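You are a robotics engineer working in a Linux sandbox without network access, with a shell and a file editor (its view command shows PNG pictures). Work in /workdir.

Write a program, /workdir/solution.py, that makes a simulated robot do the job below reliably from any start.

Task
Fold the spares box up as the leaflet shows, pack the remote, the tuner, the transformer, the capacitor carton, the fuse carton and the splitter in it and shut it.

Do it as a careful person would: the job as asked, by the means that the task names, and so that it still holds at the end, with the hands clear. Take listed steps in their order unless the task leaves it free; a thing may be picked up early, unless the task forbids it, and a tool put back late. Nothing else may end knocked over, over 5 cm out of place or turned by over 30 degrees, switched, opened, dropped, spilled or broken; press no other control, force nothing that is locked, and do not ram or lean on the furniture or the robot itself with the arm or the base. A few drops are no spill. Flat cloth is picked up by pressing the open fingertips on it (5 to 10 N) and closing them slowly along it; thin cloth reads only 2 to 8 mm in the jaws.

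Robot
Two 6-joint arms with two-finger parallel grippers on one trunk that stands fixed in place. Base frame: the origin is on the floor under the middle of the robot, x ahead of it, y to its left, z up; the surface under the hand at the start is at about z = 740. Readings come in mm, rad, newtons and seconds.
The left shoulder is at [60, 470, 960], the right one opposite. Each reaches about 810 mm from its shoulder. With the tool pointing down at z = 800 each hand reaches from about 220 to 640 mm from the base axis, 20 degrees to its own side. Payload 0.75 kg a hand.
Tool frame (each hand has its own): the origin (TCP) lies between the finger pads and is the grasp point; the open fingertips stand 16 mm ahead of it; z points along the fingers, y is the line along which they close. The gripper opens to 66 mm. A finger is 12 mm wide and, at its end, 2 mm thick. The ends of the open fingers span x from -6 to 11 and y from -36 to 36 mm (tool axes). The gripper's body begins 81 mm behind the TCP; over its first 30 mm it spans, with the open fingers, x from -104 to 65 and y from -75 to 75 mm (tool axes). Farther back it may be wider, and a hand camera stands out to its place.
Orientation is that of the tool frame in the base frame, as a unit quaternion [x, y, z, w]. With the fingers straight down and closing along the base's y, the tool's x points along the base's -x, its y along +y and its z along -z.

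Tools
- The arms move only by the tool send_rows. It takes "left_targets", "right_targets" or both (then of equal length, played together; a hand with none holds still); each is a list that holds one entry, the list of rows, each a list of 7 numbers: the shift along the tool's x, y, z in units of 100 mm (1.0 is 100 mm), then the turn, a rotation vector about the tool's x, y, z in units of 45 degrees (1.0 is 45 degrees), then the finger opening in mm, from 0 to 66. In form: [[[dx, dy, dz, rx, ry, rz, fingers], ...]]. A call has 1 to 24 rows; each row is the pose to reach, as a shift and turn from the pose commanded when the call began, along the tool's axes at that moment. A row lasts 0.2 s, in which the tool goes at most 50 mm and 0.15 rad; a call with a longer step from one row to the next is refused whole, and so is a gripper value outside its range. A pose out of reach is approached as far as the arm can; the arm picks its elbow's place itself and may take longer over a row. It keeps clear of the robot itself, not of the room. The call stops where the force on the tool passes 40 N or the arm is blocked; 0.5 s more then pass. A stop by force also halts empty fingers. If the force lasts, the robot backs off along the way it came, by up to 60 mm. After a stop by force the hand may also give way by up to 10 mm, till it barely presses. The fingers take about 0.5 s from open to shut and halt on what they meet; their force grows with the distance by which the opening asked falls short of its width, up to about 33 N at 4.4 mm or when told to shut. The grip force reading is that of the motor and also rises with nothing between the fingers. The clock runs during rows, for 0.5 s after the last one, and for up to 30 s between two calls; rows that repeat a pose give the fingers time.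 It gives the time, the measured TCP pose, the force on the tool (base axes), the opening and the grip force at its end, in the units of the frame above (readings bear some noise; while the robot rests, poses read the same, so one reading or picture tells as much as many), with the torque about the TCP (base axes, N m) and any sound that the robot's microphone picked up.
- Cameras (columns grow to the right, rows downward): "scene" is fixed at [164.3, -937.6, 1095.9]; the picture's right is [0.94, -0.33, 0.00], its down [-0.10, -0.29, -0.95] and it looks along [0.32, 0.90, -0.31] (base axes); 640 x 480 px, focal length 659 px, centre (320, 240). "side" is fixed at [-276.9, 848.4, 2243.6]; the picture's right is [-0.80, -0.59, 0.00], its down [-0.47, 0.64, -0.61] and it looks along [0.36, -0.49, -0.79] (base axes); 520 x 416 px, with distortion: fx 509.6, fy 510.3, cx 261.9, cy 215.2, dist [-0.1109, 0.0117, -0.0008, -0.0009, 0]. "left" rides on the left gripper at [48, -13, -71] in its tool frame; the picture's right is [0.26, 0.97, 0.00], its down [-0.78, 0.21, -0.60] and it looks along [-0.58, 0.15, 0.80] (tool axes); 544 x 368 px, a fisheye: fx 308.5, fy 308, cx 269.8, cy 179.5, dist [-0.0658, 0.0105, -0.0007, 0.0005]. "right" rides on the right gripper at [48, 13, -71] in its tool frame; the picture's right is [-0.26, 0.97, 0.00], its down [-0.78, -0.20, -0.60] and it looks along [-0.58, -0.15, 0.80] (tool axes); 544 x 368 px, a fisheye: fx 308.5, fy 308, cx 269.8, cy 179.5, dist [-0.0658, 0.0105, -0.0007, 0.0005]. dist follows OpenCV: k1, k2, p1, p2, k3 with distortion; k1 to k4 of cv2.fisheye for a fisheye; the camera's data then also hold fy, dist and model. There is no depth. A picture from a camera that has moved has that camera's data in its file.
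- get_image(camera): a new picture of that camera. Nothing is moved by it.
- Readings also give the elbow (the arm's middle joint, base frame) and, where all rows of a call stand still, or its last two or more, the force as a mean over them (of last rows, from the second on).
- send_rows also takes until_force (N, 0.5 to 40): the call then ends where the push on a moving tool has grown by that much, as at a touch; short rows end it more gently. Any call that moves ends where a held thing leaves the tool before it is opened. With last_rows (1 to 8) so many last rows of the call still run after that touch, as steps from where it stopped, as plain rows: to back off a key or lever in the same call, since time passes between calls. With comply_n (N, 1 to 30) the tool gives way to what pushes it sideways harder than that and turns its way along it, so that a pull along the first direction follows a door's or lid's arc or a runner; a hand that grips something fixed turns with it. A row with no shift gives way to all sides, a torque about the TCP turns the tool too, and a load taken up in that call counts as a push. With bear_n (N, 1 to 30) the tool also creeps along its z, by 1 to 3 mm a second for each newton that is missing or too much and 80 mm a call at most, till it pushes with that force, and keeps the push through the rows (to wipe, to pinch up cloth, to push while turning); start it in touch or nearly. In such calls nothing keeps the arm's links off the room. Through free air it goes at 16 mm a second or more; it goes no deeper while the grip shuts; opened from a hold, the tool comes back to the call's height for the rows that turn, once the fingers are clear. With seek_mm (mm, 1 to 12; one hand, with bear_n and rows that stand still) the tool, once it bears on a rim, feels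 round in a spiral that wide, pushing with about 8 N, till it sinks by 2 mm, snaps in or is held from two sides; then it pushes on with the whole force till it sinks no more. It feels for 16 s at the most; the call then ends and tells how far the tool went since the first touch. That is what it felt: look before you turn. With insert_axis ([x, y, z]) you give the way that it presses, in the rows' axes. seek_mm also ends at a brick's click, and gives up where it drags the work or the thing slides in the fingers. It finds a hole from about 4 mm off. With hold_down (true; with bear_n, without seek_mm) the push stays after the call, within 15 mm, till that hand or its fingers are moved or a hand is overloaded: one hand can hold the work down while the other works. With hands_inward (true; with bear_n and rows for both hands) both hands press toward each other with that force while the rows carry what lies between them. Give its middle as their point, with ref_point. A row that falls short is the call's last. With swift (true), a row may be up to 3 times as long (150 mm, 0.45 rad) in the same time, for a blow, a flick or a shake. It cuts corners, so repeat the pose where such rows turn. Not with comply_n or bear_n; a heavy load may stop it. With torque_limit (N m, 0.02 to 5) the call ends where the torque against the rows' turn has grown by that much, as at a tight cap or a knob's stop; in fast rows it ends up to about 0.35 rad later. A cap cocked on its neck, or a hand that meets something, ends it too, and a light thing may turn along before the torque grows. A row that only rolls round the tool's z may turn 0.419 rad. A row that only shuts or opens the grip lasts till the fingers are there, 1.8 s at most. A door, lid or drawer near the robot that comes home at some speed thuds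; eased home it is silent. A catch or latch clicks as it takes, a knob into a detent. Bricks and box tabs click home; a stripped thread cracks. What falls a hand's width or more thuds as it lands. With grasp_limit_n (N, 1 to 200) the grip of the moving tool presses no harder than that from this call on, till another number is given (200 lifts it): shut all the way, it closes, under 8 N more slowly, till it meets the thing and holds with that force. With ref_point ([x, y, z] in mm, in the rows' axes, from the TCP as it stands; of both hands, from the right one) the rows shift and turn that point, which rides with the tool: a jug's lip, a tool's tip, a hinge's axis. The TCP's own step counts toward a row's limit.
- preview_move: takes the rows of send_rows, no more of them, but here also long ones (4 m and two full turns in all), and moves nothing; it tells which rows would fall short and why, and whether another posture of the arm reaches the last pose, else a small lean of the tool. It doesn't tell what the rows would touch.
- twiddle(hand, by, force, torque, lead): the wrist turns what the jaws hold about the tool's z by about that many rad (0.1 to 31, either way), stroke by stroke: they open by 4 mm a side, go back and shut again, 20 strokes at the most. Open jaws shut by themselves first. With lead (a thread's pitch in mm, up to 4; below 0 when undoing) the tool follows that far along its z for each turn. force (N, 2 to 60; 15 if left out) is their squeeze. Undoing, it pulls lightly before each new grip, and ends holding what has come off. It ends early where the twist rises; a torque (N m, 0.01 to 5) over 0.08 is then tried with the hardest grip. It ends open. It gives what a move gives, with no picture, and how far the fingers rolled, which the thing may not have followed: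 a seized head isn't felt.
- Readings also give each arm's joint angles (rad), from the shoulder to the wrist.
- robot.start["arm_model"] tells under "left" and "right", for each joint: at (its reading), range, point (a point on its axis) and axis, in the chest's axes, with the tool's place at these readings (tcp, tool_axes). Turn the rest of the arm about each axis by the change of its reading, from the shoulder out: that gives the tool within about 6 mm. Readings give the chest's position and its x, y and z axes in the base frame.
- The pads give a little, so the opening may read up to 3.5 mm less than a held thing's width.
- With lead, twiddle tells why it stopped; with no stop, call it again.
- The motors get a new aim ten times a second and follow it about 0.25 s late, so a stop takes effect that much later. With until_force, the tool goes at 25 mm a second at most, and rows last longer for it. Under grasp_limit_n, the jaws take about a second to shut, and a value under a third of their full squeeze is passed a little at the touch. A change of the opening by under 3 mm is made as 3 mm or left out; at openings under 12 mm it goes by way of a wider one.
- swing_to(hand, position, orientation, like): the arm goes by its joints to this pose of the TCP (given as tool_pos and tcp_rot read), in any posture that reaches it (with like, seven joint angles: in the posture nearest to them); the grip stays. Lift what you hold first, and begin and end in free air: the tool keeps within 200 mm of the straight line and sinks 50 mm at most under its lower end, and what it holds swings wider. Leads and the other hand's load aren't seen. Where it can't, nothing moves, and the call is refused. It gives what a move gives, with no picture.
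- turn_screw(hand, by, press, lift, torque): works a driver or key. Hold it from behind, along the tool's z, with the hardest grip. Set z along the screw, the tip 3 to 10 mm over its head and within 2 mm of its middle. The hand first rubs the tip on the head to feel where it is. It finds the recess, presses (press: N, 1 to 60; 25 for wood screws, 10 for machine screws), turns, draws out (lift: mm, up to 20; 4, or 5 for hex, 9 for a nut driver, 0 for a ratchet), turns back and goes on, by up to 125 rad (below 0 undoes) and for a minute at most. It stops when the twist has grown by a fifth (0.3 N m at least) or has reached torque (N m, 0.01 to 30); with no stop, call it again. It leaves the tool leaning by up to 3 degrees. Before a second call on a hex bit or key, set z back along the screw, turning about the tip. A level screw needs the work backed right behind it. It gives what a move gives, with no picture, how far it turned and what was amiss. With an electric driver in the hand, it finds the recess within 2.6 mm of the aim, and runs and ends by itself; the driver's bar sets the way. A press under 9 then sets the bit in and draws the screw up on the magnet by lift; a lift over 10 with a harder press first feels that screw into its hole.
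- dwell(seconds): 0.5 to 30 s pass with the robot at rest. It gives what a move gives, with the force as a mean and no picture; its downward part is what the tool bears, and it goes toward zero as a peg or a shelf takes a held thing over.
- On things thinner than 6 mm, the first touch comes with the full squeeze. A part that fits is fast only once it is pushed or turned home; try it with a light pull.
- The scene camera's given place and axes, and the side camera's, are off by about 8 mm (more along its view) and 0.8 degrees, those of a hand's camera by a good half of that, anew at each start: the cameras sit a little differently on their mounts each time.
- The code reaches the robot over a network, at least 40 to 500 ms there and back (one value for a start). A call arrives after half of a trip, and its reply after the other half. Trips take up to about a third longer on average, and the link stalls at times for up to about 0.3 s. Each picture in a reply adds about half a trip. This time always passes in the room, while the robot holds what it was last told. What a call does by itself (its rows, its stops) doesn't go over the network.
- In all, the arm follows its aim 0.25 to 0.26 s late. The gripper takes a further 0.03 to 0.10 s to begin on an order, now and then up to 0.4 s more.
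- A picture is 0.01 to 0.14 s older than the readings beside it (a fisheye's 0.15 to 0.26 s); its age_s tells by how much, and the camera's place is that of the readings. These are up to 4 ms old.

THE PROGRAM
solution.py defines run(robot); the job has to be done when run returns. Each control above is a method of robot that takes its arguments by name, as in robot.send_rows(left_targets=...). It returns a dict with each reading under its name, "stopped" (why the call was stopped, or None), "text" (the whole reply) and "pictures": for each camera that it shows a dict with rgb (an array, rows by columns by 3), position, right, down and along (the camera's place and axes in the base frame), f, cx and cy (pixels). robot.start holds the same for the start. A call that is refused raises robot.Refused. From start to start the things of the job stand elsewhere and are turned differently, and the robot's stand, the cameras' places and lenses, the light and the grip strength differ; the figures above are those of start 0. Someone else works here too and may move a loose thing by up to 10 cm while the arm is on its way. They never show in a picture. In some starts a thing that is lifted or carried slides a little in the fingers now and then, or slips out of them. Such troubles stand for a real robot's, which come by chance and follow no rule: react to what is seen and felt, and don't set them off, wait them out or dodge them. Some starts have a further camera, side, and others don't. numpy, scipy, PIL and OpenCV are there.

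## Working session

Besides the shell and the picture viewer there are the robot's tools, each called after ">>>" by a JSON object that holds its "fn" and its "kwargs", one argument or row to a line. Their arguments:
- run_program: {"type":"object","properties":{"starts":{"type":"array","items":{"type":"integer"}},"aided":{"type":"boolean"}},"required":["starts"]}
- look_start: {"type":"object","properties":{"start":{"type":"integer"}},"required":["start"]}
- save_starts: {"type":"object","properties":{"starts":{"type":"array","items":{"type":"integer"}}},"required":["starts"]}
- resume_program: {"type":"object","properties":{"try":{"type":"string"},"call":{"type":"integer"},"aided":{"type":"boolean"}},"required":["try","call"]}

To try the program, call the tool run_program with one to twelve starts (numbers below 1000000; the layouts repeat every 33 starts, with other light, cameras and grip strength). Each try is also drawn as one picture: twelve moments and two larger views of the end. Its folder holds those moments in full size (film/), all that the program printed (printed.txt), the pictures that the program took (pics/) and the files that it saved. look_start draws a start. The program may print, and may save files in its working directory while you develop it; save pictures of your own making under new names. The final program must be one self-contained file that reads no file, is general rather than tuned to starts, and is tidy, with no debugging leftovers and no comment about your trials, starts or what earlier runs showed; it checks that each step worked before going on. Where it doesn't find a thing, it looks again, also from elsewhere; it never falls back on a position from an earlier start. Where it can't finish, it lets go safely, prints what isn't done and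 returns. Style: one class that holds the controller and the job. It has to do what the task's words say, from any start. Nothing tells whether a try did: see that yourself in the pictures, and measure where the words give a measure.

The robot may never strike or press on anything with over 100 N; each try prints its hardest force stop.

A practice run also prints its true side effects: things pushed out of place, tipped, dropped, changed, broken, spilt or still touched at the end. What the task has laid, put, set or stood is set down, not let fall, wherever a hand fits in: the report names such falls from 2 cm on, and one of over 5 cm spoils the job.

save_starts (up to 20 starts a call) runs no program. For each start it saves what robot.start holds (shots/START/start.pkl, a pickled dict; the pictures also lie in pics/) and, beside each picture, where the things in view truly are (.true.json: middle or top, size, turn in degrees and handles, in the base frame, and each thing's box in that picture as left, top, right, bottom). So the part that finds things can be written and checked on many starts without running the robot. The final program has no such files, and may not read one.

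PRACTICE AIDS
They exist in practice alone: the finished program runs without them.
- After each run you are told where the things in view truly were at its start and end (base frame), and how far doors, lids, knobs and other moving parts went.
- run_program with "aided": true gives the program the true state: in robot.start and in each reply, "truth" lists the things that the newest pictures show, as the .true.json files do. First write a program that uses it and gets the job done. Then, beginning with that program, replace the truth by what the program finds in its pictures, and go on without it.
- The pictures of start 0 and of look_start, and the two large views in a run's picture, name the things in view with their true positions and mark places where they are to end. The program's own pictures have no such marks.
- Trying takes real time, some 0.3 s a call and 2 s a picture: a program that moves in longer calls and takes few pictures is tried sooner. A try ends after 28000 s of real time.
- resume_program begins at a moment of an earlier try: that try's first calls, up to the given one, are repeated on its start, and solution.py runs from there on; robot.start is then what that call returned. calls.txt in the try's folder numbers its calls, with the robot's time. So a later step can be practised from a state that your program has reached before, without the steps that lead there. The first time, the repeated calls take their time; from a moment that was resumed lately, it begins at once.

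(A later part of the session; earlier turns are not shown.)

```bash
cd /workdir && cat src/e_work.py src/f_tray.py
```

```text
    # ------------------------------------------------------------ working on the box

    def angle(self, panel):
        return self.state[HINGE[panel]]

    def based(self, waypoint):
        """A waypoint of the box frame in the base frame."""
        x, y, turn = self.state[POSE]
        R = rot(Z, turn)
        return waypoint._replace(p=R @ waypoint.p + [x, y, TABLE], R=R @ waypoint.R, push=R @ waypoint.push)

    def tip(self, hand):
        p, R = self.pose(hand)
        return p + R @ self.aim[hand].at

    def work(self, paths, speed=25, **options):
        """As move(), in the box frame."""
        self.move({hand: list(map(self.based, path if isinstance(path, list) else [path]))
                   for hand, path in paths.items()}, speed, **options)

    def land(self, ways):
        """Comes down on waypoints from above."""
        self.travel({hand: self.based(raised(w, max(90 - w.p[2], 50))) for hand, w in ways.items()})
        self.work({hand: raised(w, 13) for hand, w in ways.items()}, trim=True)
        self.work(ways, 5)

    def lift(self, *hands):
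        self.move({hand: raised(self.aim[hand], max(TABLE + 90 - self.aim[hand].p[2], 10)) for hand in hands})

    def look(self, expected=()):
        """Measures the box's place and hinges from above; expected gives the angles of the hinges just worked on."""
        self.travel({hand: self.airborne(hand, *self.based(way((0, 190 * SIDE[hand], 225), down(hand, 90, 8), 66))[:3])
                     for hand in SIDE}, hold=1)
        self.wait(0.5)
        views = [self.view(hand, self.joints[hand], self.snap(hand)) for hand in SIDE]
        spread = np.r_[np.zeros(36), 10, 10, 4, np.full(len(HINGE), 2.0)]
        for panel in expected:
            self.state[HINGE[panel]], spread[HINGE[panel]] = expected[panel], 8
        return self.fit(views, spread, (25, 15, 8, 5, 3))

    def pull(self, ways, goal):
        """Takes the box along to goal with the fingers that are on it; they pull the harder the more they lag."""
        paths = {hand: [] for hand in ways}
        for self.state[POSE] in np.linspace(self.state[POSE], goal, 5)[1:]:
            for hand in ways:
                paths[hand].append(self.based(ways[hand]))
        self.move(paths, 10, 2.5)
        for _ in range(4):
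            lags = {hand: (self.aim[hand].p - self.tip(hand)) * [1, 1, 0] for hand in ways}
            if max(map(np.linalg.norm, lags.values())) < 3:
                break
            self.move({hand: self.aim[hand]._replace(push=self.aim[hand].push + 0.4 * lags[hand]) for hand in ways})

    def drag(self, x, y):
        """Drags the flat box with two fingertips to x, y and square to the robot."""
        tips = {'left': pin('left', 0, 200, 5, 15), 'right': pin('right', 0, -40, 5, 15)}
        self.land(tips)
        self.pull(tips, (x, y, 0))
        self.lift(*SIDE)
        self.look()

    def carry(self, x, y, turn):
        """Slides the tray by its front wall."""
        grasp = way((0, -88.3, 24), down('right'), 40)
        self.land({'right': grasp})
        self.work({'right': grasp._replace(grip=0)}, hold=3)
        self.pull({'right': grasp._replace(grip=0)}, (x, y, turn))
        self.work({'right': grasp}, hold=3)
        self.lift('right')
        self.look()

    def bend(self, hand, holder, path, groups, force, limit, slack=2.5):
        """Follows path(angle, force) through groups of angles, with a force that grows to limit while the finger
        lags. The other hand pushes back on the box, and its drift tells how far the box has slid. Gives the force."""
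        other = OTHER[hand]
        holder, offset = self.aim[other]._replace(push=self.based(holder).push), self.state[POSE][:2] - self.tip(other)[:2]
        for angles in groups:
            for attempt in range(4):
                ways = [self.based(path(angle, force)) for angle in angles[-1 if attempt else 0:]]
                self.move({hand: ways, other: [holder._replace(push=holder.push - w.push * [1, 1, 0]) for w in ways]}, 10)
                self.state[POSE][:2] = self.tip(other)[:2] + offset
                goal = self.based(path(angles[-1], 1))
                lag, spent = goal.push @ (goal.p - self.tip(hand)), force >= limit
                force = np.clip(force + 0.8 * lag / (goal.push ** 2 @ [2.2, 2.2, 0.67]), 0, limit)
                self.trace(angles[-1], lag, force)
                if lag < slack or spent:
                    break
        return force

    def trace(self, *a):
        pass

    # ------------------------------------------------------------ folding the tray

    def crease_first(self):
        """Gives the near side a first bend: it is held down while the blank is lifted by its far edge."""
        hinge, R = np.array([-116.5, 0, CARD / 2]), down('right', 90, 35, -5)

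        def edge(angle, squeeze=8, press=0, gap=0):
            tilt = rot(Y, -angle)
            return way(hinge + tilt @ [281 + gap, 0, -CARD / 2], rot(Y, -angle / 2) @ R, 66, tilt @ [-squeeze, 0, -press], jaw(R, 1))

        holder = pin('left', -129, 0, 20, 20, -10)
        self.land({'left': holder, 'right': edge(0, 0, 4, 6)})
        self.work({'right': [edge(0, 0, 4), edge(0, 8, 4)]}, 4)
        self.work({'right': [edge(angle) for angle in (0, 1, 3, *range(6, 43, 6))], 'left': holder}, 35)
        self.wait(5)
        self.peek()
        self.work({'right': [edge(angle, 3 + angle / 9) for angle in (36, 30, 24, 18, 12, 8, 4)],
                   'left': [holder._replace(push=-force * Z) for force in (16, 12, 8, 5, 3)]}, 35)
        self.peek()
        self.work({'right': edge(3, 0, gap=12)}, 8)
        self.lift(*SIDE)
        self.look({'near side': 12})

    def crease(self, panel, top):
        """Gives a flat panel a first bend: it is held down while the box is tilted by its near side."""
        _, away, distance, _ = PANELS[panel]
        hand = 'right' if away[1] > 0 else 'left'
        hinge, R = away * distance + Z * CARD / 2, down(hand, 90, 45 if away[1] else 38)

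        def wall(angle, grip=0):
            tilt = rot(np.cross(away, Z), -angle)
            return way(hinge + tilt @ (np.array([-116.5 - 24 * cos(self.angle('near side')), 25 * SIDE[hand], 24]) - hinge), tilt @ R, grip)

        self.land({hand: wall(0, 40), OTHER[hand]: pin(OTHER[hand], *(away * (distance + 20.5) + X * 20 * abs(away[1]))[:2], 18, 35)})
        self.work({hand: wall(0)}, hold=3)
        angles = np.linspace(0, top, 5)
        self.work({hand: list(map(wall, angles))}, 15)
        self.wait(4)
        self.lift(OTHER[hand])
        self.work({hand: list(map(wall, angles[::-1]))}, 15)
        self.work({hand: wall(0, 30)}, hold=2)
        self.lift(hand)
        self.look({panel: 14})

    def fold_side(self, sx):
        """Hooks a finger under a side and bends it far over, so that it springs back to upright."""
        hand, panel, y = 'right' if sx > 0 else 'left', NAME[sx] + ' side', -50 * sx

        def arc(angle, force=0):
            R = down(hand, 90, 35 if sx > 0 else np.interp(angle, [55, 95], [10, 20]), -4.5 * sx)
            along, inward = np.array([[sx * cos(angle), 0, sin(angle)], [-sx * sin(angle), 0, cos(angle)]])
            p = np.array([sx * 116.5, y, CARD / 2]) - inward * CARD / 2
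            if angle > 100:
                return way(p + 37 * along, R, 66, force * unit(inward - Z * np.interp(angle, [125, 145], [0, 1])), jaw(R, sx))
            p += 48 * along
            depth = min(np.interp(angle, [60, 100], [16, 11]), p[2])
            return way(p - depth * np.array([0.17 * sx, 0, 1]), R, 66, -force * sx * X, jaw(R, sx))

        holder, first = pin(OTHER[hand], 0, -1.3 * y, 24), self.angle(panel)
        self.land({hand: arc(0)._replace(p=np.array([sx * (124 + 48 * cos(first)), y, 0])), OTHER[hand]: holder})
        force = self.bend(hand, holder, arc, [(first, first, first + 10, first + 20, max(first + 30, 40)), (55, 70), (85, 95), (108, 120), (135,)], 6, 12)
        self.bend(hand, holder, arc, [(150,)], force + 3, 22, 1)
        self.wait(8)
        self.work({hand: [arc(130), arc(110), arc(95), arc(95)._replace(p=np.array([sx * 135, y, 45]))],
                   OTHER[hand]: holder._replace(push=-15 * Z)}, 12)
        self.lift(*SIDE)
        self.look({panel: 88, f'{NAME[sx]} front ear': -18, f'{NAME[sx]} back ear': -18})

    def fold_ear(self, sx, sy):
        """Sweeps an ear far round into the tray, so that it springs back to square."""
        hand, panel = 'left' if sy > 0 else 'right', f"{NAME[sx]} {'back' if sy > 0 else 'front'} ear"
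        hinge, top = np.array([sx * 116.5, sy * 88.3, 0]), 155 if sy > 0 else 150

        def arc(angle, force=0, gap=0):
            R = down(hand, 90 - sx * max(angle, 0) / 4, 0)
            R = rot(Y, sx * np.interp(angle, [30, 130], [4, -4])) @ R @ rot(Y, -(np.interp(angle, [0, 90], [34, 20]) if sx > 0 else 15))
            at = jaw(R, sx, 0)
            along, outward = np.array([[-sx * sin(angle), sy * cos(angle), 0], [sx * cos(angle), sy * sin(angle), 0]])
            p = hinge + (44.5 - 1.5 * sy) * along + (14 + 9 * max(sin(angle), 0)) * Z
            finger = (FINGER * [1, np.sign(at[1]), 1] - at) @ R.T + p
            p += outward * (CARD / 2 + gap - ((finger - hinge) @ outward)[finger[:, 2] <= 40].min())
            return way(p, R, 66, -force * outward, at)

        holder, first = pin(OTHER[hand], -25 * sx, -70 * sy, 18), min(self.angle(panel) - 7, 60)
        self.land({hand: arc(first, gap=8), OTHER[hand]: holder})
        self.bend(hand, holder, arc, [(*np.arange(first, 45, 15), max(first, 45)), (60, 75, 90, 105), (120, 135), (top,)], 1.5, 4)
        self.wait(3)
        self.work({hand: [arc(top - 20), arc(top - 45), arc(top - 70), raised(arc(top - 70, gap=4), 60)]}, 12)
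        self.lift(OTHER[hand])
        self.look({panel: 90})

    def square_sides(self):
        """Pushes both sides upright."""
        def sides(x, force=0):
            R = {hand: down(hand, 90, 15, -5 * (hand == 'left')) for hand in SIDE}
            return {hand: way((-s * x, 30 * s, 30), R[hand], 66, (s * force, 0, 0), jaw(R[hand], -s)) for hand, s in SIDE.items()}

        self.land(sides(138))
        self.work(sides(116, 3), 6, hold=3)
        self.work(sides(135))
        self.lift(*SIDE)
        self.look({'near side': 89, 'far side': 89})

    def roll_front(self):
        """Raises the front wall and rolls its inner wall over the ears; then rocks that till its tabs click home."""
        def arc(wall, roll, grip, lean, radius, force, gap=0):
            top, along, outward = (rot(X, -angle) @ -Y for angle in (wall + min(0.8 * roll, 90), wall + roll, wall + roll - 90))
            p = [0, -91.6, CARD / 2] + rot(X, -wall) @ Y * -48.1 + 6.6 * top + radius * along + (CARD / 2 + gap) * outward
            return way(p, down('right', 0, lean), grip, -force * outward, (4.4, grip / 2 + 2.1 * (wall + roll < 180), 16))

        def over(roll, force):
            return arc(90, roll, np.interp(roll, [90, 120, 135, 150], [54, 46, 38, 29]), np.interp(roll, [90, 150], [25, 2]),
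                       np.interp(roll, [40, 150], [35, 30]), force)

        def pinch(lean, grip, z=11, y=-88.3):
            return way((0, y, z), down('right', 0, lean), grip)

        holder = pin('left', 0, 50, 24, 35)
        self.land({'left': holder, 'right': pinch(35, 0, 8, -208)})
        self.work({'right': [pinch(35, 0, 6, -181), *(arc(wall, 5, 0, 35, 33, 1, 4) for wall in (25, 40, 55, 70)),
                             *(arc(70 + 4 * i, 5 + i, 11 * i, 35 - 2 * i, 34, 1 + 0.6 * i, 2) for i in range(1, 6))]}, 12)
        self.bend('right', holder, over, [(15, 30), (45, 60), (75, 90), (105, 120), (135, 150)], 5, 14)
        self.work({'left': holder, 'right': [pinch(0, 22, 20, -85), pinch(0, 24, 10, -86)._replace(push=-3 * Z)]}, 4, hold=2)
        self.work({'right': pinch(0, 0)}, hold=3)
        for lean in (7, -7, 8, -8):
            self.work({'right': pinch(lean, 0)}, turn=2.3, hold=3)
            if 'click' in self.reply.get('heard', ''):
                break
        self.work({'right': pinch(0, 40)}, hold=3)
        self.lift(*SIDE)
        self.look({'front wall': 90, 'wall top': 80, 'inner wall': 100})
```

```bash
cd /workdir && cat src/g_lid.py src/h_spares.py src/z_run.py wrap.py
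```

```text
    # ------------------------------------------------------------ folding and shutting the lid

    @staticmethod
    def under_lid(angle, radius, lean, force=0, gap=0):
        """The left fingertips on the lid's outside, with back wall and lid together raised by angle."""
        hinge, along, inward = lid_frame(min(angle, 90), max(angle - 90, 0))
        return way(hinge + radius * along - (CARD / 2 + gap) * inward, down('left', 90, lean), 0, force * inward, (0, 0, 16))

    def raise_lid(self):
        """Bends the back wall upright by the lid, and lets it spring back half way."""
        def arc(angle, radius, force=0, gap=0):
            return self.under_lid(angle, radius, np.interp(angle, [20, 60], [40, 55]), force, gap)

        hinge, along, _ = lid_frame(self.angle('back wall'), self.angle('lid'))
        _, y, z = hinge + 212 * along
        start = way((0, y + 20, max(z - 28, 8)), down('left', 90, 40), 0)
        self.land({'left': start, 'right': pin('right', 0, -10, 20)})
        self.work({'left': [start._replace(p=start.p - 34 * Y), arc(30, 198, gap=15), arc(45, 195, gap=4), arc(60, 190),
                            arc(75, 190), arc(90, 170, 1), arc(102, 160, 2)]}, 20)
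        self.wait(10)
        self.work({'left': [arc(85, 175), arc(70, 190), arc(55, 195), arc(45, 200, gap=10), arc(45, 260, gap=20)]}, 20)
        self.lift('right')
        self.look({'back wall': 41})

    def fold_by_grip(self, path, top, seconds):
        """Takes a panel at path(0, grip, distance), bends it to top, and lets go of it where it springs back to."""
        self.travel({'left': self.based(path(0, 50, 85))})
        self.work({'left': path(0, 50, 0)}, 15, trim=True)
        self.work({'left': path(0, 0, 0)}, hold=3)
        self.work({'left': [path(angle, 0, 0) for angle in np.linspace(0, top, 9)]})
        self.wait(seconds)
        self.work({'left': [path(angle, 0, 0) for angle in np.linspace(top, 0.58 * top, 4)]})
        self.work({'left': path(0.58 * top, 26, 0)}, hold=2)
        self.work({'left': path(0.58 * top, 26, 95)})

    def fold_wing(self, sx, slant=20):
        hinge, along, inward = lid_frame(self.angle('back wall'), self.angle('lid'))

        def corner(angle, grip, distance):
            outward = sx * X * cos(angle) + inward * sin(angle)
            return way(hinge + (136 + distance) * along + 112 * sx * X + (27 + distance / 8) * outward,
                       axes(-along * cos(slant) - outward * sin(slant), np.cross(along, sx * outward)), grip)

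        self.land({'right': pin('right', 0, -10, 20)})
        self.fold_by_grip(corner, 150, 6)
        self.lift('right')
        self.look({NAME[sx] + ' wing': 86})

    def fold_flap(self):
        hinge, along, inward = lid_frame(self.angle('back wall'), self.angle('lid'))

        def edge(angle, grip, distance):
            outward = along * cos(angle) + inward * sin(angle)
            return way(hinge + 172.9 * along + (14 + 0.7 * distance) * outward - 30 * X, axes(-outward, np.cross(outward, X)), grip)

        self.fold_by_grip(edge, 105, 4)
        self.look({'flap': 60})

    def shut(self):
        """Lowers the lid, squeezes its flap in behind the front wall and presses it home."""
        def push(angle, radius, force=0, gap=0):
            return self.under_lid(angle, radius, np.interp(angle, [100, 150], [58, 52]), force, gap)

        def corner(slope, flap, force=0, gap=0):
            """The right fingers astride the flap's hinge, with the lid at slope and the flap bent by flap."""
            hinge, along, inward = lid_frame(90, 90 - slope)
            hinge += 172.9 * along
            on_lid = hinge - np.interp(flap, [60, 100], [14, 24]) * along - inward * CARD / 2
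            on_flap = hinge + rot(X, flap) @ (24 * along - inward * CARD / 2)
            R = axes(np.cross(on_lid - on_flap, X), on_lid - on_flap)
            return way((on_lid + on_flap) / 2 - gap * R[:, 2], R, np.linalg.norm(on_lid - on_flap),
                       1.4 * inward * (force > 0) - force * along)

        def back(y=93, z=38, force=0):
            return way((0, y, z), down('left', 90, 35), 0, -force * Y, TIP_INNER)

        rest = self.angle('back wall') + self.angle('lid')
        self.travel({'left': self.based(push(rest, 260, gap=30))})
        self.work({'left': [push(rest, 160, gap=25), push(rest + 10, 158), push(65, 155), push(80, 152)]}, 12, trim=True)
        self.work({'left': [*(push(angle, np.interp(angle, [80, 150], [152, 135]), 1.5) for angle in (95, 110, 125, 135, 150)),
                            push(157, 90, 3)]}, 8)
        self.travel({'right': self.based(corner(19, 60, gap=40))})
        self.work({'right': corner(19, 60, gap=12)}, 6, trim=True)
        self.work({'right': corner(19, 64, 1)}, 5)
        self.work({'left': [push(157, 90, gap=25), back(70, 110), back(120, 70), back(110)]}, 20)
        self.work({'left': back(force=1)}, 5, trim=True)
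        for slope, flap, force in ((19, 80, 4), (18.5, 95, 6), (18, 110, 8), (14, 110, 8), (10, 105, 7)):
            self.work({'right': corner(slope, flap, force), 'left': back(force=force)}, 4, hold=2)
            self.peek()
        hinge, along, inward = lid_frame(90, 80.5)

        def top(grip, p=hinge + 149 * along - inward * CARD / 2, force=2):
            return way(p, down('right'), grip, -force * Z, (4.4, grip / 2, 16))

        grips = np.linspace(self.aim['right'].grip, 66, 5)
        self.work({'right': top(grips[0]), 'left': back(force=3)}, 4, turn=3.5)
        self.peek()
        self.work({'right': [*map(top, grips[1:]), top(66, (0, -60, 50.6), 8)]}, 3, hold=3)
        self.peek()
        self.work({'right': top(66, (0, -60, 62), 0), 'left': back(110)}, 3)
        self.lift(*SIDE)
        self.look({'back wall': 89, 'lid': 92, 'flap': 90})

    def peek(self):
        pass

    # ------------------------------------------------------------ moving the spares

    def airborne(self, hand, p, R, grip, at=TIP):
        """A waypoint in free air that leans away from the shoulder as far as the reach needs."""
        axis = unit(np.cross(p - shoulder(hand), Z))
        for lean in range(0, 60, 3):
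            waypoint = way(p, rot(axis, lean) @ R, grip, at=at)
            q = self.solve(hand, waypoint)
            if q is not None and q[2] > 0.75 and q[1] < 1.05:
                break
        return waypoint

    def hop(self, hand, goal):
        """Goes up, across and down to a waypoint, high enough to clear the box."""
        start = self.aim[hand]
        rim = folded_rim(self.state)[0]
        below = np.linalg.norm(rim[:, None, :2] - np.linspace(start.p, goal.p)[:, :2], axis=2).min(1) < 100
        height = max(rim[below, 2].max(initial=0) + 35, TABLE + 65)
        for w in (start, goal):
            if w.p[2] < height or w is start:
                self.travel({hand: self.airborne(hand, np.r_[w.p[:2], max(height, w.p[2])], w.R, w.grip, w.at)}, 35)
        self.travel({hand: goal}, 35)

    def bumps(self, waypoint):
        """How many points of the bench's surroundings and of the box the hand would run into."""
        points = np.vstack([self.obstacles, folded_rim(self.state)[0] - 15 * Z])
        x, y, z = ((points - waypoint.p) @ waypoint.R + waypoint.at).T
        back, y = 16 - z, abs(y)
        fingers = (back > 0) & (back < 97) & (abs(x - 4 - 0.07 * back) < 9 + 0.28 * back) & (y < waypoint.grip / 2 + 5 + 0.42 * back)
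        rail = (back > 92) & (abs(x) < 38) & (y < 80)
        cameras = (back > np.where(x > 0, 70, 92)) & (x > -110) & (x < 70) & (y < 40)
        return ((fingers | rail | cameras) & (back < 300)).sum()

    def holding(self, hand, pose, pitch, grip):
        """The cost and waypoint of the best way to have the jaws round a spare at pose, pitched along its length."""
        options = [(np.inf, None)]
        for roll in (0, 6, -6, 12, -12):
            for flip in (0, 180):
                R = rot(Z, pose[2] + flip) @ rot(X, roll) @ rot(Y, pitch) @ down(hand)
                waypoint = way((*pose[:2], TABLE + 4 + (grip * abs(sin(roll)) + 10 * abs(sin(pitch))) / 2), R, grip)
                q = self.solve(hand, waypoint)
                if q is not None and q[2] > 0.5 and q[1] < 1.15 and abs(q[5]) < 2.8 and q[4] > 0.3:
                    options.append((self.bumps(waypoint) + abs(pitch) / 3 + abs(roll) + abs(q[5]), waypoint))
        return min(options, key=lambda option: option[0])

    def plan(self, name, target):
        """The cost, hand, grasp and release with which a spare is best moved to target."""
        options, width = [], SPARES[name].width
        for hand in SIDE:
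            for pitch in range(-30, 31, 10):
                cost, grasp = self.holding(hand, self.spares[name], pitch, width + 22)
                more, release = self.holding(hand, target, pitch, width + 8)
                options.append((cost + more, hand, grasp, release))
        return min(options, key=lambda option: option[0])

    def inspect(self, name, hand, R):
        """Looks closely for a spare round the place where it was last seen, and tells whether it still lies there."""
        x, y, _ = self.spares[name]
        self.hop(hand, self.airborne(hand, np.array([x, y, TABLE + 150]) + 25 * R[:, 0] * [1, 1, 0], R, 66, np.zeros(3)))
        self.wait(0.7)
        pose = self.spot(name, [self.view(hand, self.joints[hand], self.snap(hand))],
                         grid(*(centre + np.arange(-150, 151, 2) for centre in (x, y))))
        if pose is None:
            raise RuntimeError(f'the {name} is not where it was')
        self.spares[name] = pose
        return np.hypot(pose[0] - x, pose[1] - y) < 25

    def convey(self, name, hand, grasp, release, floor):
        """Takes a spare at grasp and sets it down at release, on a floor of that height."""
        self.travel({hand: raised(grasp, 55)})
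        self.move({hand: raised(grasp, 35)}, trim=True)
        self.move({hand: grasp}, 10)
        self.move({hand: grasp._replace(grip=0)}, hold=4)
        if self.reply[hand + '_opening'] < 12:
            raise RuntimeError(f'the fingers missed the {name}')
        self.move({hand: raised(grasp, 45)._replace(grip=0)}, 15)
        self.hop(hand, raised(release, 60)._replace(grip=0))
        self.move({hand: raised(release, floor + 12)._replace(grip=0)}, 15, trim=True)
        self.move({hand: raised(release, floor - 1)._replace(grip=0)}, 5)
        if self.reply[hand + '_opening'] < 12:
            raise RuntimeError(f'the {name} slipped out of the fingers')
        release = release._replace(grip=self.reply[hand + '_opening'] + 10)
        self.move({hand: raised(release, floor)}, hold=3)
        self.move({hand: raised(release, 65)}, 15)

    def transfer(self, name, target, floor):
        """Moves a spare to target. If it is missed or slips out of the fingers, it is looked for and taken anew."""
        found = False
        for _ in range(14):
            cost, hand, grasp, release = self.plan(name, target)
            self.trace(name, cost, hand)
            if cost > 80:
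                break
            if not found:
                found = self.inspect(name, hand, grasp.R)
                continue
            try:
                self.convey(name, hand, grasp, release, floor)
                self.spares[name] = np.array(target)
                return hand
            except RuntimeError as trouble:
                self.trace(trouble)
                self.spares[name][:2], found = self.tip(hand)[:2], False
                self.move({hand: self.aim[hand]._replace(grip=min(self.reply[hand + '_opening'] + 10, 66))}, hold=2)
                self.lift(hand)
        raise RuntimeError(f'the {name} cannot be taken')

    def footprint(self, name, margin):
        spare = SPARES[name]
        return within(BENCH, *self.spares[name], spare.length + 2 * margin, spare.width + 2 * margin)

    def needed(self, goals):
        """The part of the bench that the blank sweeps on its way to the goals, and the fingers need there."""
        flat = np.r_[self.state[:39], np.zeros(len(HINGE))]
        zone = np.zeros(BENCH.shape[:2], np.uint8)
        fingers = np.array([(x, y, 0) for x, y in mirrored([(30, -245), (165, -160), (195, 0), (165, 160)])])
        for goal in goals:
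            for flat[POSE] in np.linspace(flat[POSE], goal, 9):
                points = folded_rim(flat)[0]
                if (flat[POSE] == goal).all():
                    points = np.vstack([points, fingers + [*goal[:2], 0]])
                cv2.fillConvexPoly(zone, cv2.convexHull(np.int32((points - BENCH[0, 0])[:, 1::-1] / CELL)), 1)
        return zone > 0

    def parking(self, name, zone):
        """A near pose outside zone at which a spare has room round it and is easy to take."""
        spare, (x, y, _) = SPARES[name], self.spares[name]
        room = self.free & ~zone & (BENCH[..., 0] > 235) & (BENCH[..., 0] < self.foot - 30)
        for other in SPARES.keys() - {name}:
            room &= ~self.footprint(other, 22)
        stretch = np.linalg.norm((BENCH - shoulder('left' if y > -60 else 'right'))[..., :2], axis=2)
        cost = np.linalg.norm(BENCH[..., :2] - (x, y), axis=2) / 50 + np.maximum(stretch - 560, 0) / 10
        options = []
        for turn in range(0, 180, 30):
            shape = within(grid(*[np.arange(-88, 89, CELL)] * 2), 0, 0, turn, spare.length + 28, spare.width + 28)
            fitting = np.where(cv2.erode(np.uint8(room), np.uint8(shape)), cost, np.inf)
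            pose = *BENCH.reshape(-1, 3)[fitting.argmin(), :2], turn
            options.append((fitting.min() + self.plan(name, pose)[0], pose))
        if min(options)[0] > 100:
            raise RuntimeError(f'there is no room to lay the {name} aside')
        return min(options)[1]

    def clear(self, goals):
        """Lays the spares aside that are in the way of the folding."""
        zone = self.needed(goals)
        for name in SPARES:
            if (self.footprint(name, 8) & zone).any():
                self.withdraw(self.transfer(name, self.parking(name, zone), 0))

    def withdraw(self, hand):
        self.hop(hand, way((360, 340 * SIDE[hand], TABLE + 220), down(hand, 30), 66))

    def pack(self, name):
        target = self.based(way((*SPARES[name].place, 0), np.eye(3), 0)).p
        self.withdraw(self.transfer(name, (*target[:2], self.state[POSE][2]), CARD))

    # ------------------------------------------------------------ the job

    def find_all(self):
        views = self.survey()
        share = self.calibrate(views)
        self.chart(views)
        self.spares = {name: self.spot(name, views, BENCH) for name in SPARES}
        return share

    def places(self):
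        y = -55
        far = self.foot[abs(BENCH[0, :, 1] - y + 25) < 70].min() - 188
        near = max(np.clip(far, 394, 405), self.near + 150)
        return near, min(near, far), y

    def settle(self, x, y):
        """Drags the flat box to x, y unless it lies there."""
        for _ in range(3):
            if (abs(self.state[POSE] - (x, y, 0)) < (7, 15, 5)).all():
                break
            self.drag(x, y)

    def steps(self):
        near, far, y = self.places()
        yield 'clear', lambda: self.clear([(far, y, 0), (near, y, 0)])
        yield 'drag', lambda: (self.look(), self.settle(far, y))
        yield 'first', self.crease_first
        yield 'near side', lambda: (self.settle(near, y), self.fold_side(-1))
        yield 'crease far', lambda: self.crease('far side', 36)
        yield 'far side', lambda: (self.settle(far, y), self.fold_side(1), self.settle(near, y))
        for sy in (-1, 1):
            for sx in (-1, 1):
                yield f'ear {sx} {sy}', lambda: self.fold_ear(sx, sy)
        yield 'square', self.square_sides
        yield 'crease front', lambda: self.crease('front wall', 36)
        yield 'roll', self.roll_front
        yield 'crease back', lambda: self.crease('back wall', 42)
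        yield 'raise', lambda: (self.carry(350, -100, 0), self.raise_lid())
        yield 'far wing', lambda: self.fold_wing(1)
        yield 'near wing', lambda: (self.carry(380, -80, -15), self.fold_wing(-1))
        yield 'flap', lambda: (self.carry(max(370, self.near + 140), -30, 0), self.fold_flap(), self.withdraw('left'), self.withdraw('right'))
        for name in SPARES:
            yield name, lambda: self.pack(name)
        yield 'shut', self.shut
"""development wrapper: logs calls, truth and pictures; keeps the state for resuming"""
import sys,os,pickle,re,glob,traceback; sys.path.insert(0,'/workdir')
from job import *
import job
np.set_printoptions(precision=1,suppress=True,linewidth=250)
TN={'front wall':'fW','wall top':'Wt','inner wall':'iW','back wall':'bW','lid':'lid','flap':'flap'}
def tname(n): return 'spares box '+n.replace('near','left').replace('far','right').replace('wing','lid wing').replace('flap','lid flap')
def short(n): return TN.get(n) or ''.join(w[0] for w in n.split())
def I(v): return '('+','.join('%d'%round(x) for x in np.ravel(v))+')'
class Tap:
    def __init__(s,r,d): s.r,s.d,s.start,s.Refused=r,d,r.start,r.Refused
    def __getattr__(s,name):
        def f(**kw):
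            r=getattr(s.r,name)(**kw); s.d.n+=1; s.d.note(r)
            odd=[k+': '+str(r[k])[:110] for k in r if k not in s.d.keys and not re.search('mean force|allow a turn|stops so|taken',k)]
            if odd or r['stopped']: s.d.say('!!',(r['stopped'] or '')[:160],*odd)
            return r
        return f
def key(r): return '/workdir/st2/%.1f_%d.pkl'%(r['time_s'],round(sum(r['left_joint angles'])*20))
class Dev(Job):
    TRUE_HINGES=False; SCENE=True
    def __init__(s,robot):
        s.f=open('log.txt','w'); s.n=0; s.truth={}; s.fresh={}; s.shots=[]; s.off=None; s.note(robot.start); s.t0=dict(s.truth); s.keys=set(robot.start); s.done=[]; s.tag=''; s.start0=robot.start
        if robot.start['time_s']>0:
            t=robot.start['time_s']; c=[f for f in glob.glob('/workdir/st2/*.pkl') if abs(float(os.path.basename(f).split('_')[0])-t)<1.5]; L=[pickle.load(open(f,'rb')) for f in sorted(c,key=os.path.getmtime)[::-1]]
            s.read(robot.start); d=min(L,key=lambda d:round(sum(abs(d['joints'][h]-s.joints[h]).sum() for h in SIDE),2))
            s.__dict__.update(d); s.robot=Tap(robot,s); s.read(robot.start); s.say('resumed after',s.done[-1:],t)
        else: super().__init__(Tap(robot,s))
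    def keep(s):
        s.wait(.5); os.makedirs('/workdir/st2',exist_ok=True)
        d={k:v for k,v in s.__dict__.items() if k not in('f','robot','shots','reply','start0')}
        if hasattr(s.robot.r,'swing_to'): pickle.dump(d,open(key(s.reply),'wb'))
        s.say('KEPT',s.tag,'t=%d'%s.reply['time_s'])
    def note(s,r):
        if 'truth' in r: s.fresh={t['name']:t for t in r['truth']}; s.truth.update(s.fresh)
    def say(s,*a): print(s.n,*a,file=s.f,flush=True)
    def trace(s,*a): s.say('   .',*[('%.1f'%x if isinstance(x,float) else x) for x in a])
    def snap(s,hand):
        c=super().snap(hand); d=dict(c); d['rgb']=cv2.imencode('.png',c['rgb'])[1]
        s.shots.append(dict(n=s.n,hand=hand,q=s.joints[hand].copy(),c=d,truth=dict(s.fresh),state=s.state.copy(),tag=s.tag)); return c
    def save(s): pickle.dump(dict(shots=s.shots,t0=s.t0,me={k:v for k,v in s.__dict__.items() if k not in('f','robot','shots','reply','start0')}),open('log.pkl','wb'))
    def tie(s):
        if 'spares box' in s.truth: t=s.truth['spares box']; s.off=(s.state[38]-t['yaw'],np.array(t['centre'][:2]),s.state[36:38].copy())
    def ours(s,t): a,c,o=s.off; return np.r_[rot(Z,a)[:2,:2]@(np.array(t['centre'][:2])-c)+o,t['yaw']+a]
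    def local(s,p): return (p-[*s.state[36:38],TABLE])@rot(Z,s.state[38])
    def move(s,paths,*a,**k):
        super().move(paths,*a,**k)
        if s.tag!='survey': s.say('   m',*['%s %s e%s g%d'%(h[0],I(s.local(s.tip(h))),I((s.tip(h)-s.aim[h].p)@rot(Z,s.state[38])),s.reply[h+'_opening'])+(' SING' if s.joints[h][4]<.2 else '') for h in paths])
    def scene(s):
        s.robot.get_image(camera='scene'); return s.fresh
    def peek(s):
        T=s.scene(); s.say('peek',*['%s=%.0f'%(short(n),T[tname(n)]['now']) for n in HINGE if tname(n) in T and abs(T[tname(n)]['now'])>1.5])
    def look(s,expected=(),**k):
        T=dict(s.scene()) if expected and s.SCENE else {}
        r=super().look(expected,**k)
        if s.off is None: return r
        T.update(s.shots[-1]['truth'])
        s.shots[-1]['all']=dict(s.truth); s.shots[-1]['after']=s.state.copy(); o=[]
        for n,i in HINGE.items():
            t=T.get(tname(n))
            if t and (n in expected or abs(t['now']-s.state[i])>4): o.append('%s%s=%.0f/%.0f'%('*'*(n in expected),short(n),t['now'],s.state[i]))
            elif n in expected: o.append('*%s=?/%.0f'%(short(n),s.state[i]))
            if t and s.TRUE_HINGES: s.state[i]=t['now']
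        s.say('LOOK',s.tag,'%.2f'%r,I(s.state[POSE]),'err',s.state[POSE]-s.ours(s.truth['spares box']),*o); return r
    def now(s,n): return s.truth[tname(n)]['now'] if tname(n) in s.truth else s.angle(n)
    def good(s):
        W={'first':('near side',8,30),'near side':('near side',80,100),'crease far':('far side',8,30),'far side':('far side',78,100),'crease front':('front wall',10,30),'roll':('inner wall',92,104),'crease back':('back wall',8,30),'raise':('back wall',30,60),'far wing':('far wing',80,100),'near wing':('near wing',80,100),'flap':('flap',50,75)}
        for sx in (-1,1):
            for sy in (-1,1): W[f'ear {sx} {sy}']=(f"{NAME[sx]} {'back' if sy>0 else 'front'} ear",78,105)
        if s.tag in W:
            n,a,b=W[s.tag]
            if not a<=s.now(n)<=b: s.say('NOT GOOD',n,s.now(n)); return False
        return True
    def go(s,last=None,ok=lambda s:s.good()):
        try:
            if not s.done:
                s.tag='survey'; f=s.find_all(); s.tie(); s.say('share %.2f'%f,I(s.state[POSE]),'mat',s.near,s.right,s.left,'foot',s.foot.min(),*[k[:3]+(I(p) if p is not None else '?')+(' e%d'%np.hypot(*(p-s.ours(s.truth[k]))[:2]) if s.off and p is not None and k in s.truth else '') for k,p in s.spares.items()]); s.done.append('survey'); s.keep()
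            for name,f in s.steps():
                if name in s.done: continue
                s.tag=name; f(); s.done.append(name); s.keep()
                if name==last or not ok(s): break
        except Exception as e: s.say('FAILED',s.tag,traceback.format_exc()[-600:] if not isinstance(e,RuntimeError) else e); s.scene()
        finally: s.save()
```

```bash
cd /workdir && cat ls_ lq lg; ls runs | tail -16; for r in $(ls runs | grep '^050'); do echo "== $r"; ./ls_ $r | tail -6 | cut -c1-260; done
```

```text
#!/bin/bash
# log summary
./lg $1 | grep -vE "^[0-9]+ (m |\. |KEPT)"
#!/bin/bash
# log without the routine lift/look moves
./lg $1 | grep -vE " m l \(-?[0-9]+,-?[0-9]+,(8|9|21|22|23)[0-9]\) .* r \(-?[0-9]+,-?[0-9]+,(8|9|21|22|23)[0-9]\) "
#!/bin/bash
d=runs/$1; [ -z "$1" ] && d=$(ls -d runs/* | tail -1); cut -c1-${W:-190} $d/log.txt | sed -E 's/ [a-zW]+=-?0(\.[0-9])?\b//g' | sed 's/\[ */[/g; s/  */ /g; s/\.0,/,/g'
047_start0
047_start2
048_start0
049_start0
050_start1
050_start12
050_start15
050_start18
050_start2
050_start26
050_start27
050_start3
050_start30
050_start31
050_start5
050_start8
== 050_start1
247 LOOK ear -1 1 0.88 (401,-51,-3) err [-0.3 -0.7 -0.7] *nbe=87/90
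263 LOOK ear 1 1 0.87 (400,-52,-3) err [0. -1.4 -0.9] *fbe=91/89
275 LOOK square 0.89 (401,-54,-4) err [0.1 -1.5 -0.2] *ns=88/88 *fs=87/85
291 LOOK crease front 0.89 (400,-59,-5) err [-0.6 -1.4 -0.7] *fW=15/15
314 LOOK roll 0.70 (398,-73,-5) err [-0.4 -13.8 -0.2] *fW=51/80 *Wt=55/82 *iW=46/100
315 NOT GOOD inner wall 45.6
== 050_start12
582 peek fW=90 Wt=76 iW=102 bW=67 lid=27 nfe=90 nbe=88 fbe=90
584 peek fW=90 Wt=76 iW=102 bW=67 lid=27 nfe=90 nbe=88 fbe=90
586 peek fW=90 Wt=76 iW=102 bW=67 lid=27 nfe=90 nbe=88 fbe=90
587 !! heard: click, click
588 peek fW=90 Wt=80 iW=99 bW=67 lid=27 nfe=90 nbe=88 ffe=90
595 LOOK shut 0.54 (385,-67,0) err [-1.4 0.3 0.5] *bW=50/87 *lid=21/89 *flap=76/93
== 050_start15
194 LOOK crease far 0.84 (407,-59,-2) err [0. -0.9 -0.1] *fs=16/15
214 LOOK far side 0.75 (406,-59,-3) err [0.5 -1. -0.7] *fs=93/90 *ffe=-36/-36 *fbe=-37/-36
230 LOOK ear -1 -1 0.75 (406,-59,-3) err [0. -0.5 -0.5] ns=81/85 *nfe=87/88
246 LOOK ear 1 -1 0.85 (401,-55,-3) err [-0.2 -0.3 0.2] *ffe=87/86
262 LOOK ear -1 1 0.84 (402,-54,-3) err [-0.3 -0.2 0.2] *nbe=88/90
264 FAILED ear 1 1 the left hand cannot reach [582. 27. 788.]
== 050_start18
165 LOOK far side 0.88 (399,-58,-3) err [0.8 0.3 -0.1]
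185 LOOK far side 0.80 (395,-60,-4) err [0.5 0.4 -0.5] *fs=93/91 *ffe=-37/-36 *fbe=-37/-37
201 LOOK ear -1 -1 0.80 (395,-59,-4) err [-0.4 0.2 -0.4] *nfe=87/87
217 LOOK ear 1 -1 0.90 (392,-57,-4) err [0.6 -0.2 -0.3] *ffe=86/87
233 LOOK ear -1 1 0.88 (393,-57,-4) err [-0.3 -0.3 -0.4] *nbe=89/91
235 FAILED ear 1 1 the left hand cannot reach [573. 23. 767.]
== 050_start2
630 peek fW=90 Wt=80 iW=99 bW=12 lid=62 flap=93 nbe=88 nw=77 fbe=92
632 peek fW=90 Wt=80 iW=99 bW=12 lid=62 flap=93 ns=89 nbe=88 nw=77
634 peek fW=90 Wt=80 iW=99 bW=12 lid=62 flap=93 ns=89 nbe=88 nw=77
636 peek fW=90 Wt=80 iW=99 bW=12 lid=62 flap=93 nbe=88 nw=77 fbe=92
638 peek fW=90 Wt=80 iW=99 bW=12 lid=62 ns=89 nfe=90 nbe=88 nw=77
645 LOOK shut 0.08 (379,-39,0) err [-1. 61.8 0.2] *bW=29/89 *lid=32/92 *flap=75/90 nw=77/82
== 050_start26
57 share 0.78 (294,-78,-5) mat 160.0 -536.0 436.0 foot 584.0 rem(388,340,12) e1 tun(520,-328,24) e6 tra(520,320,-84) e2 cap(388,-416,78) e2 fus(296,-472,27) e11 spl(304,-384,-54) e1
81 LOOK drag 0.75 (294,-78,-6) err [0.2 0.3 -0.1]
94 LOOK drag 0.90 (407,-52,1) err [0.2 1.1 -0.1]
97 FAILED first the right hand cannot reach [578. -48. 740.]
== 050_start27
57 share 0.82 (376,-18,19) mat 200.0 -432.0 536.0 foot 560.0 rem(480,452,15) e4 tun(488,-368,-45) e6 tra(512,360,84) e5 cap(396,-388,78) e5 fus(648,-112,-63) e16 spl(296,-296,63) e4
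63 LOOK drag 0.79 (376,-17,18) err [-0.5 1. -0.1]
76 LOOK drag 0.93 (407,-46,9) err [-1.2 1. -0.1]
87 LOOK drag 0.94 (410,-54,5) err [-1.3 0.2 -0.2]
100 LOOK drag 0.94 (412,-54,3) err [-1. 0. -0.9]
102 FAILED first the right hand cannot reach [582. -46. 753.]
== 050_start3
57 share 0.85 (396,-43,37) mat 212.0 -436.0 536.0 foot 600.0 rem(296,432,57) e2 tun(508,-396,12) e2 tra(412,396,-84) e5 cap(640,-276,3) e10 fus(324,-332,-48) e14 spl(524,-328,27) e5
63 LOOK drag 0.71 (397,-43,37) err [0.5 0. 0. ]
73 LOOK drag 0.13 (412,-61,7) err [-13.7 -11.3 -14.6]
86 LOOK drag 0.15 (418,-58,6) err [-17. -13.5 -12.8]
99 LOOK drag 0.16 (423,-56,5) err [-16.6 -13. -13.2]
100 FAILED first the right hand cannot reach [592. -40. 830.]
== 050_start30
621 peek fW=90 Wt=81 iW=98 bW=69 lid=27 nfe=90 nbe=89 fbe=90
623 peek fW=90 Wt=81 iW=98 bW=69 lid=27 nfe=90 nbe=89 fbe=90
625 peek fW=90 Wt=81 iW=98 bW=70 lid=27 nfe=90 nbe=89 fbe=90
627 peek fW=90 Wt=81 iW=98 bW=69 lid=28 nfe=90 nbe=89 fbe=90
629 peek fW=90 Wt=81 iW=98 bW=69 lid=28 nfe=90 nbe=89 ffe=90
636 LOOK shut 0.50 (384,-59,1) err [-0.2 0.6 -0.6] *bW=52/85 *lid=21/91 *flap=70/94 nw=76/81 fw=86/82
== 050_start31
157 LOOK far side 0.79 (411,-54,-3) err [1. -0.4 -0.1]
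177 LOOK far side 0.78 (407,-53,-4) err [-0.5 0.6 -0. ] *fs=94/93 *ffe=-39/-39 *fbe=-41/-40
193 LOOK ear -1 -1 0.74 (404,-51,-3) err [-0.6 0. -0.9] *nfe=85/89
209 LOOK ear 1 -1 0.83 (402,-47,-3) err [-0.6 -0.5 -0.7] nfe=85/89 *ffe=87/86
225 LOOK ear -1 1 0.81 (402,-48,-4) err [0.1 -0.4 -0.2] nfe=85/89 *nbe=88/91
226 FAILED ear 1 1 the left hand cannot reach [584. 25. 830.]
== 050_start5
57 share 0.74 (405,-43,9) mat 248.0 -480.0 496.0 foot 668.0 rem(488,372,-66) e1 tun(392,-284,24) e6 tra(596,312,6) e2 cap(400,-408,24) e1 fus(316,-392,27) e12 spl(476,-376,-3) e5
99 LOOK drag 0.73 (405,-43,9) err [-0. -0.4 -0.1]
109 LOOK drag 0.79 (411,-52,6) err [-0.4 -0.4 0.1]
119 LOOK drag 0.79 (411,-54,4) err [-0.6 -0.5 -0.5]
121 FAILED first the right hand cannot reach [581. -42. 792.]
== 050_start8
101 !! left hand out of reach, approached as far as the arm can: row 1 (row 1: the arm would meet the robot's body; short by 4.0 mm and 0.0 rad)
108 LOOK drag 0.08 (403,-55,0) err [70.9 74.3 -11.5]
116 peek
118 peek
125 LOOK first 0.10 (400,-58,2) err [64.9 75. -9.7]/-5 *ns=0/12
126 NOT GOOD near side 0.1
```

```bash
cd /workdir && cat reach3.py wing1.py load.py dry2.py sc.py; nproc; free -g
```

```text
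# feasible box x per op with real arm errors; platform clearance of the nominal pose
from reach import *
ERR=[pickle.load(open(f,'rb'))['me']['state'][:36] for f in sorted(glob.glob('runs/050*/log.pkl'))] if not os.path.exists('err.npy') else np.load('err.npy')
np.save('err.npy',ERR)
BODY=np.array([(x,y,16-b) for b in (97,127) for x,y in [(sx*20,sy*75) for sx in(1,-1) for sy in(1,-1)]+[(x,sy*30) for x in(-104,65) for sy in(1,-1)]])
def clear(h,q):
    p,R=forward(h,q)[:2]; P=BODY@R.T+p; return np.maximum(P[:,0]-178,P[:,2]-833).min()
K.peek=lambda s:None
def test3(op,x,y,ang,turn=0,n=6,dy=12,dt=4):
    ok=0; c=99; m4=9; m=9
    for i in range(n):
        k=K(); k.state[:36]=ERR[i*2%len(ERR)]; k.state[POSE]=x,y+dy*(-1)**i,turn+dt*(-1)**(i//2)
        for a,v in ang.items(): k.state[HINGE[a]]=v
        try: op(k)
        except RuntimeError: continue
        Q=np.array([q for h,q,w in k.Q]); ok+=1; m4=min(m4,Q[:,4].min()); c=min(c,min(clear(h,q) for h,q,w in k.Q)); m=min(m,(JOINT_HIGH[1]-Q[:,1]).min())
    return '%d/%-3d%s'%(ok,c,'s' if m4<.2 else ' ')
if __name__=='__main__':
    k=K(); k.state=pickle.load(open('runs/050_start8/log.pkl','rb'))['me']['state']; k.state[POSE]=319,-151,16
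    print('start 8 pin', [clear('left',k.solve('left',k.based(raised(pin('left',0,200,5,15),z)))) for z in (0,13,29)])
    A={'near side':88,'far side':17,'back wall':12,'far back ear':-37,'far front ear':-37,'near back ear':-20,'near front ear':-20}
    ops=dict(first=lambda k:k.crease_first(),sideN=lambda k:k.fold_side(-1),crF=lambda k:k.crease('far side',36),sideF=lambda k:k.fold_side(1),eNF=lambda k:k.fold_ear(-1,-1),eFF=lambda k:k.fold_ear(1,-1),eNB=lambda k:k.fold_ear(-1,1),eFB=lambda k:k.fold_ear(1,1),
      sq=lambda k:k.square_sides(),crFW=lambda k:k.crease('front wall',36),roll=lambda k:k.roll_front(),crBW=lambda k:k.crease('back wall',42))
    print('   ',*('%-6s'%n for n in ops))
    for x in (365,375,385,395,405,415,425): print(x,*(test3(op,x,-55,A if n!='sideN' else {'near side':14}) for n,op in ops.items()))
from reach import *
def tool(sx,flip,b,th,slant,s,d):
    hinge, along, inward = lid_frame(b,0)
    outward = sx * X * cos(th) + inward * sin(th)
    return way(hinge + s * along + 112 * sx * X + d * outward, axes(-along * cos(slant) - outward * sin(slant), flip*np.cross(along, sx * outward)), 0)
F=np.array([(x,sg*y,16-u) for sg in (1,-1) for u in range(70) for x in (-.5-.21*u,9.3+.35*u) for y in (1.3+.09*u,3.4+.42*u)])
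def maxangle(sx,flip,slant,s,d):
    hinge, along, inward = lid_frame(41,0)
    for th in range(120,180):
        w=tool(sx,flip,41,th,slant,s,d); P=(F-w.at)@w.R.T+w.p-hinge
        if (P[P@along<173]@inward).min()<1.3: return th
for sx in (-1,1):
  for flip in (1,-1):
    print('sx',sx,'flip',flip,'| max angle at (s,d)=(136,27),(140,31),(143,32):',*['%d:%s'%(g,[maxangle(sx,flip,g,s,d) for s,d in((136,27),(140,31),(143,32))]) for g in (20,30,45,60)])
k=K()
for sx,poses in ((-1,[(380,-80,-15),(380,-80,0),(380,-30,0)]),(1,[(350,-100,0),(350,-30,0)])):
  for pose in poses:
    k.state[POSE]=pose
    for flip in (1,-1):
        print(sx,pose,flip,'rows: slant; cols theta 0..165')
        for g in (10,20,30,45,60):
            o=[]
            for th in (0,30,60,90,120,140,160):
                q=k.solve('left',k.based(tool(sx,flip,41,th,g,140,31)))
                if q is None: o.append('  -  ')
                else: m=np.minimum(JOINT_HIGH-q,q-JOINT_LOW); m[4]=min(m[4],q[4]-.15); o.append('%d:%03d'%(m.argmin(),m.min()*100))
            if any(':' in x for x in o): print('  ',g,*o)
from wrap import *
def load(run):
    L=pickle.load(open(glob.glob(f'/workdir/runs/{run}/log.pkl')[-1],'rb')); j=Job.__new__(Job); j.__dict__.update(L['me']); j.shots=L['shots']; j.ours=lambda t:Dev.ours(j,t)
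    j.V=lambda i:j.view(j.shots[i]['hand'],j.shots[i]['q'],dict(j.shots[i]['c'],rgb=cv2.imdecode(j.shots[i]['c']['rgb'],1))); return j
# whole job with a perfect fake robot, from the run 045 surveys
from load45 import *
from dryrun import Fake
import os; os.chdir('/tmp')
class D(Dev):
    def look(s,expected=()):
        s.travel({hand: s.airborne(hand,*s.based(way((0, 190 * SIDE[hand], 225), down(hand, 90, 8), 66))[:3]) for hand in SIDE}, hold=1)
        for n in expected: s.state[HINGE[n]]=expected[n]
    def spot(s,name,*a): return s.spares[name]
    def view(s,*a): pass
    def snap(s,h): s.robot.get_image(camera=h)
    def scene(s): return {}
    def save(s): pass
class F(Fake):
    def send_rows(s,**k):
        r=super().send_rows(**k); r['left_opening']=r['right_opening']=30; return r
for n in map(int,sys.argv[1].split(',')):
    j=load(f'045_start{n}'); V=j.V[:18]; j.chart(V); j.spares={k:j.spot(k,V,BENCH) for k in SPARES}
    f=F(n); d=D(f)
    for k in 'state near left right foot free obstacles spares'.split(): setattr(d,k,getattr(j,k))
    d.aim={h:Way(*d.pose(h)) for h in SIDE}; d.done=['survey']; d.go()
    print(n,'t=%d'%f.t,'calls',d.n,'q4 %.2f'%min(x[4][4] for x in f.trace),[l for l in open('log.txt') if 'FAIL' in l or 'Error' in l or 'File' in l])
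# sc.py run:callmin-callmax ... -> v/m.png: scene pictures cropped round the box
import sys,glob,json,cv2,numpy as np,os
ims=[]
for a in sys.argv[1:]:
    run,r=a.split(':'); cam='scene'
    if '/' in r: r,cam=r.split('/')
    lo,hi=(map(int,r.split('-')) if '-' in r else (int(r),int(r)))
    for f in sorted(glob.glob(f'/workdir/runs/{run}/pics/*_{cam}.png')):
        n=int(os.path.basename(f).split('_')[0])
        if not lo<=n<=hi: continue
        c=json.load(open(f[:-3]+'json')); im=cv2.imread(f)
        if cam in('scene','side'):
            R=np.c_[c['right'],c['down'],c['along']]; l=(np.array([380,-40,800])-c['position'])@R; u,v=l[:2]/l[2]*c['f']+[c['cx'],c['cy']]; w=200*c['f']/l[2]
            im=cv2.warpAffine(im,np.float32([[200/w,0,200-u*200/w],[0,200/w,160-v*200/w]]),(400,320),flags=cv2.INTER_CUBIC)
        else: im=cv2.resize(im,(400,320))
        cv2.putText(im,f'{run[4:]} {n}',(3,15),0,.5,(0,255,255),1); ims.append(im)
k=min(3,len(ims))
while len(ims)%k: ims.append(ims[0]*0)
cv2.imwrite('/workdir/v/m.png',np.vstack([np.hstack(ims[i:i+k]) for i in range(0,len(ims),k)]))
2
               total        used        free      shared  buff/cache   available
Mem:               3           0           3           0           0           3
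Swap:              0           0           0
```

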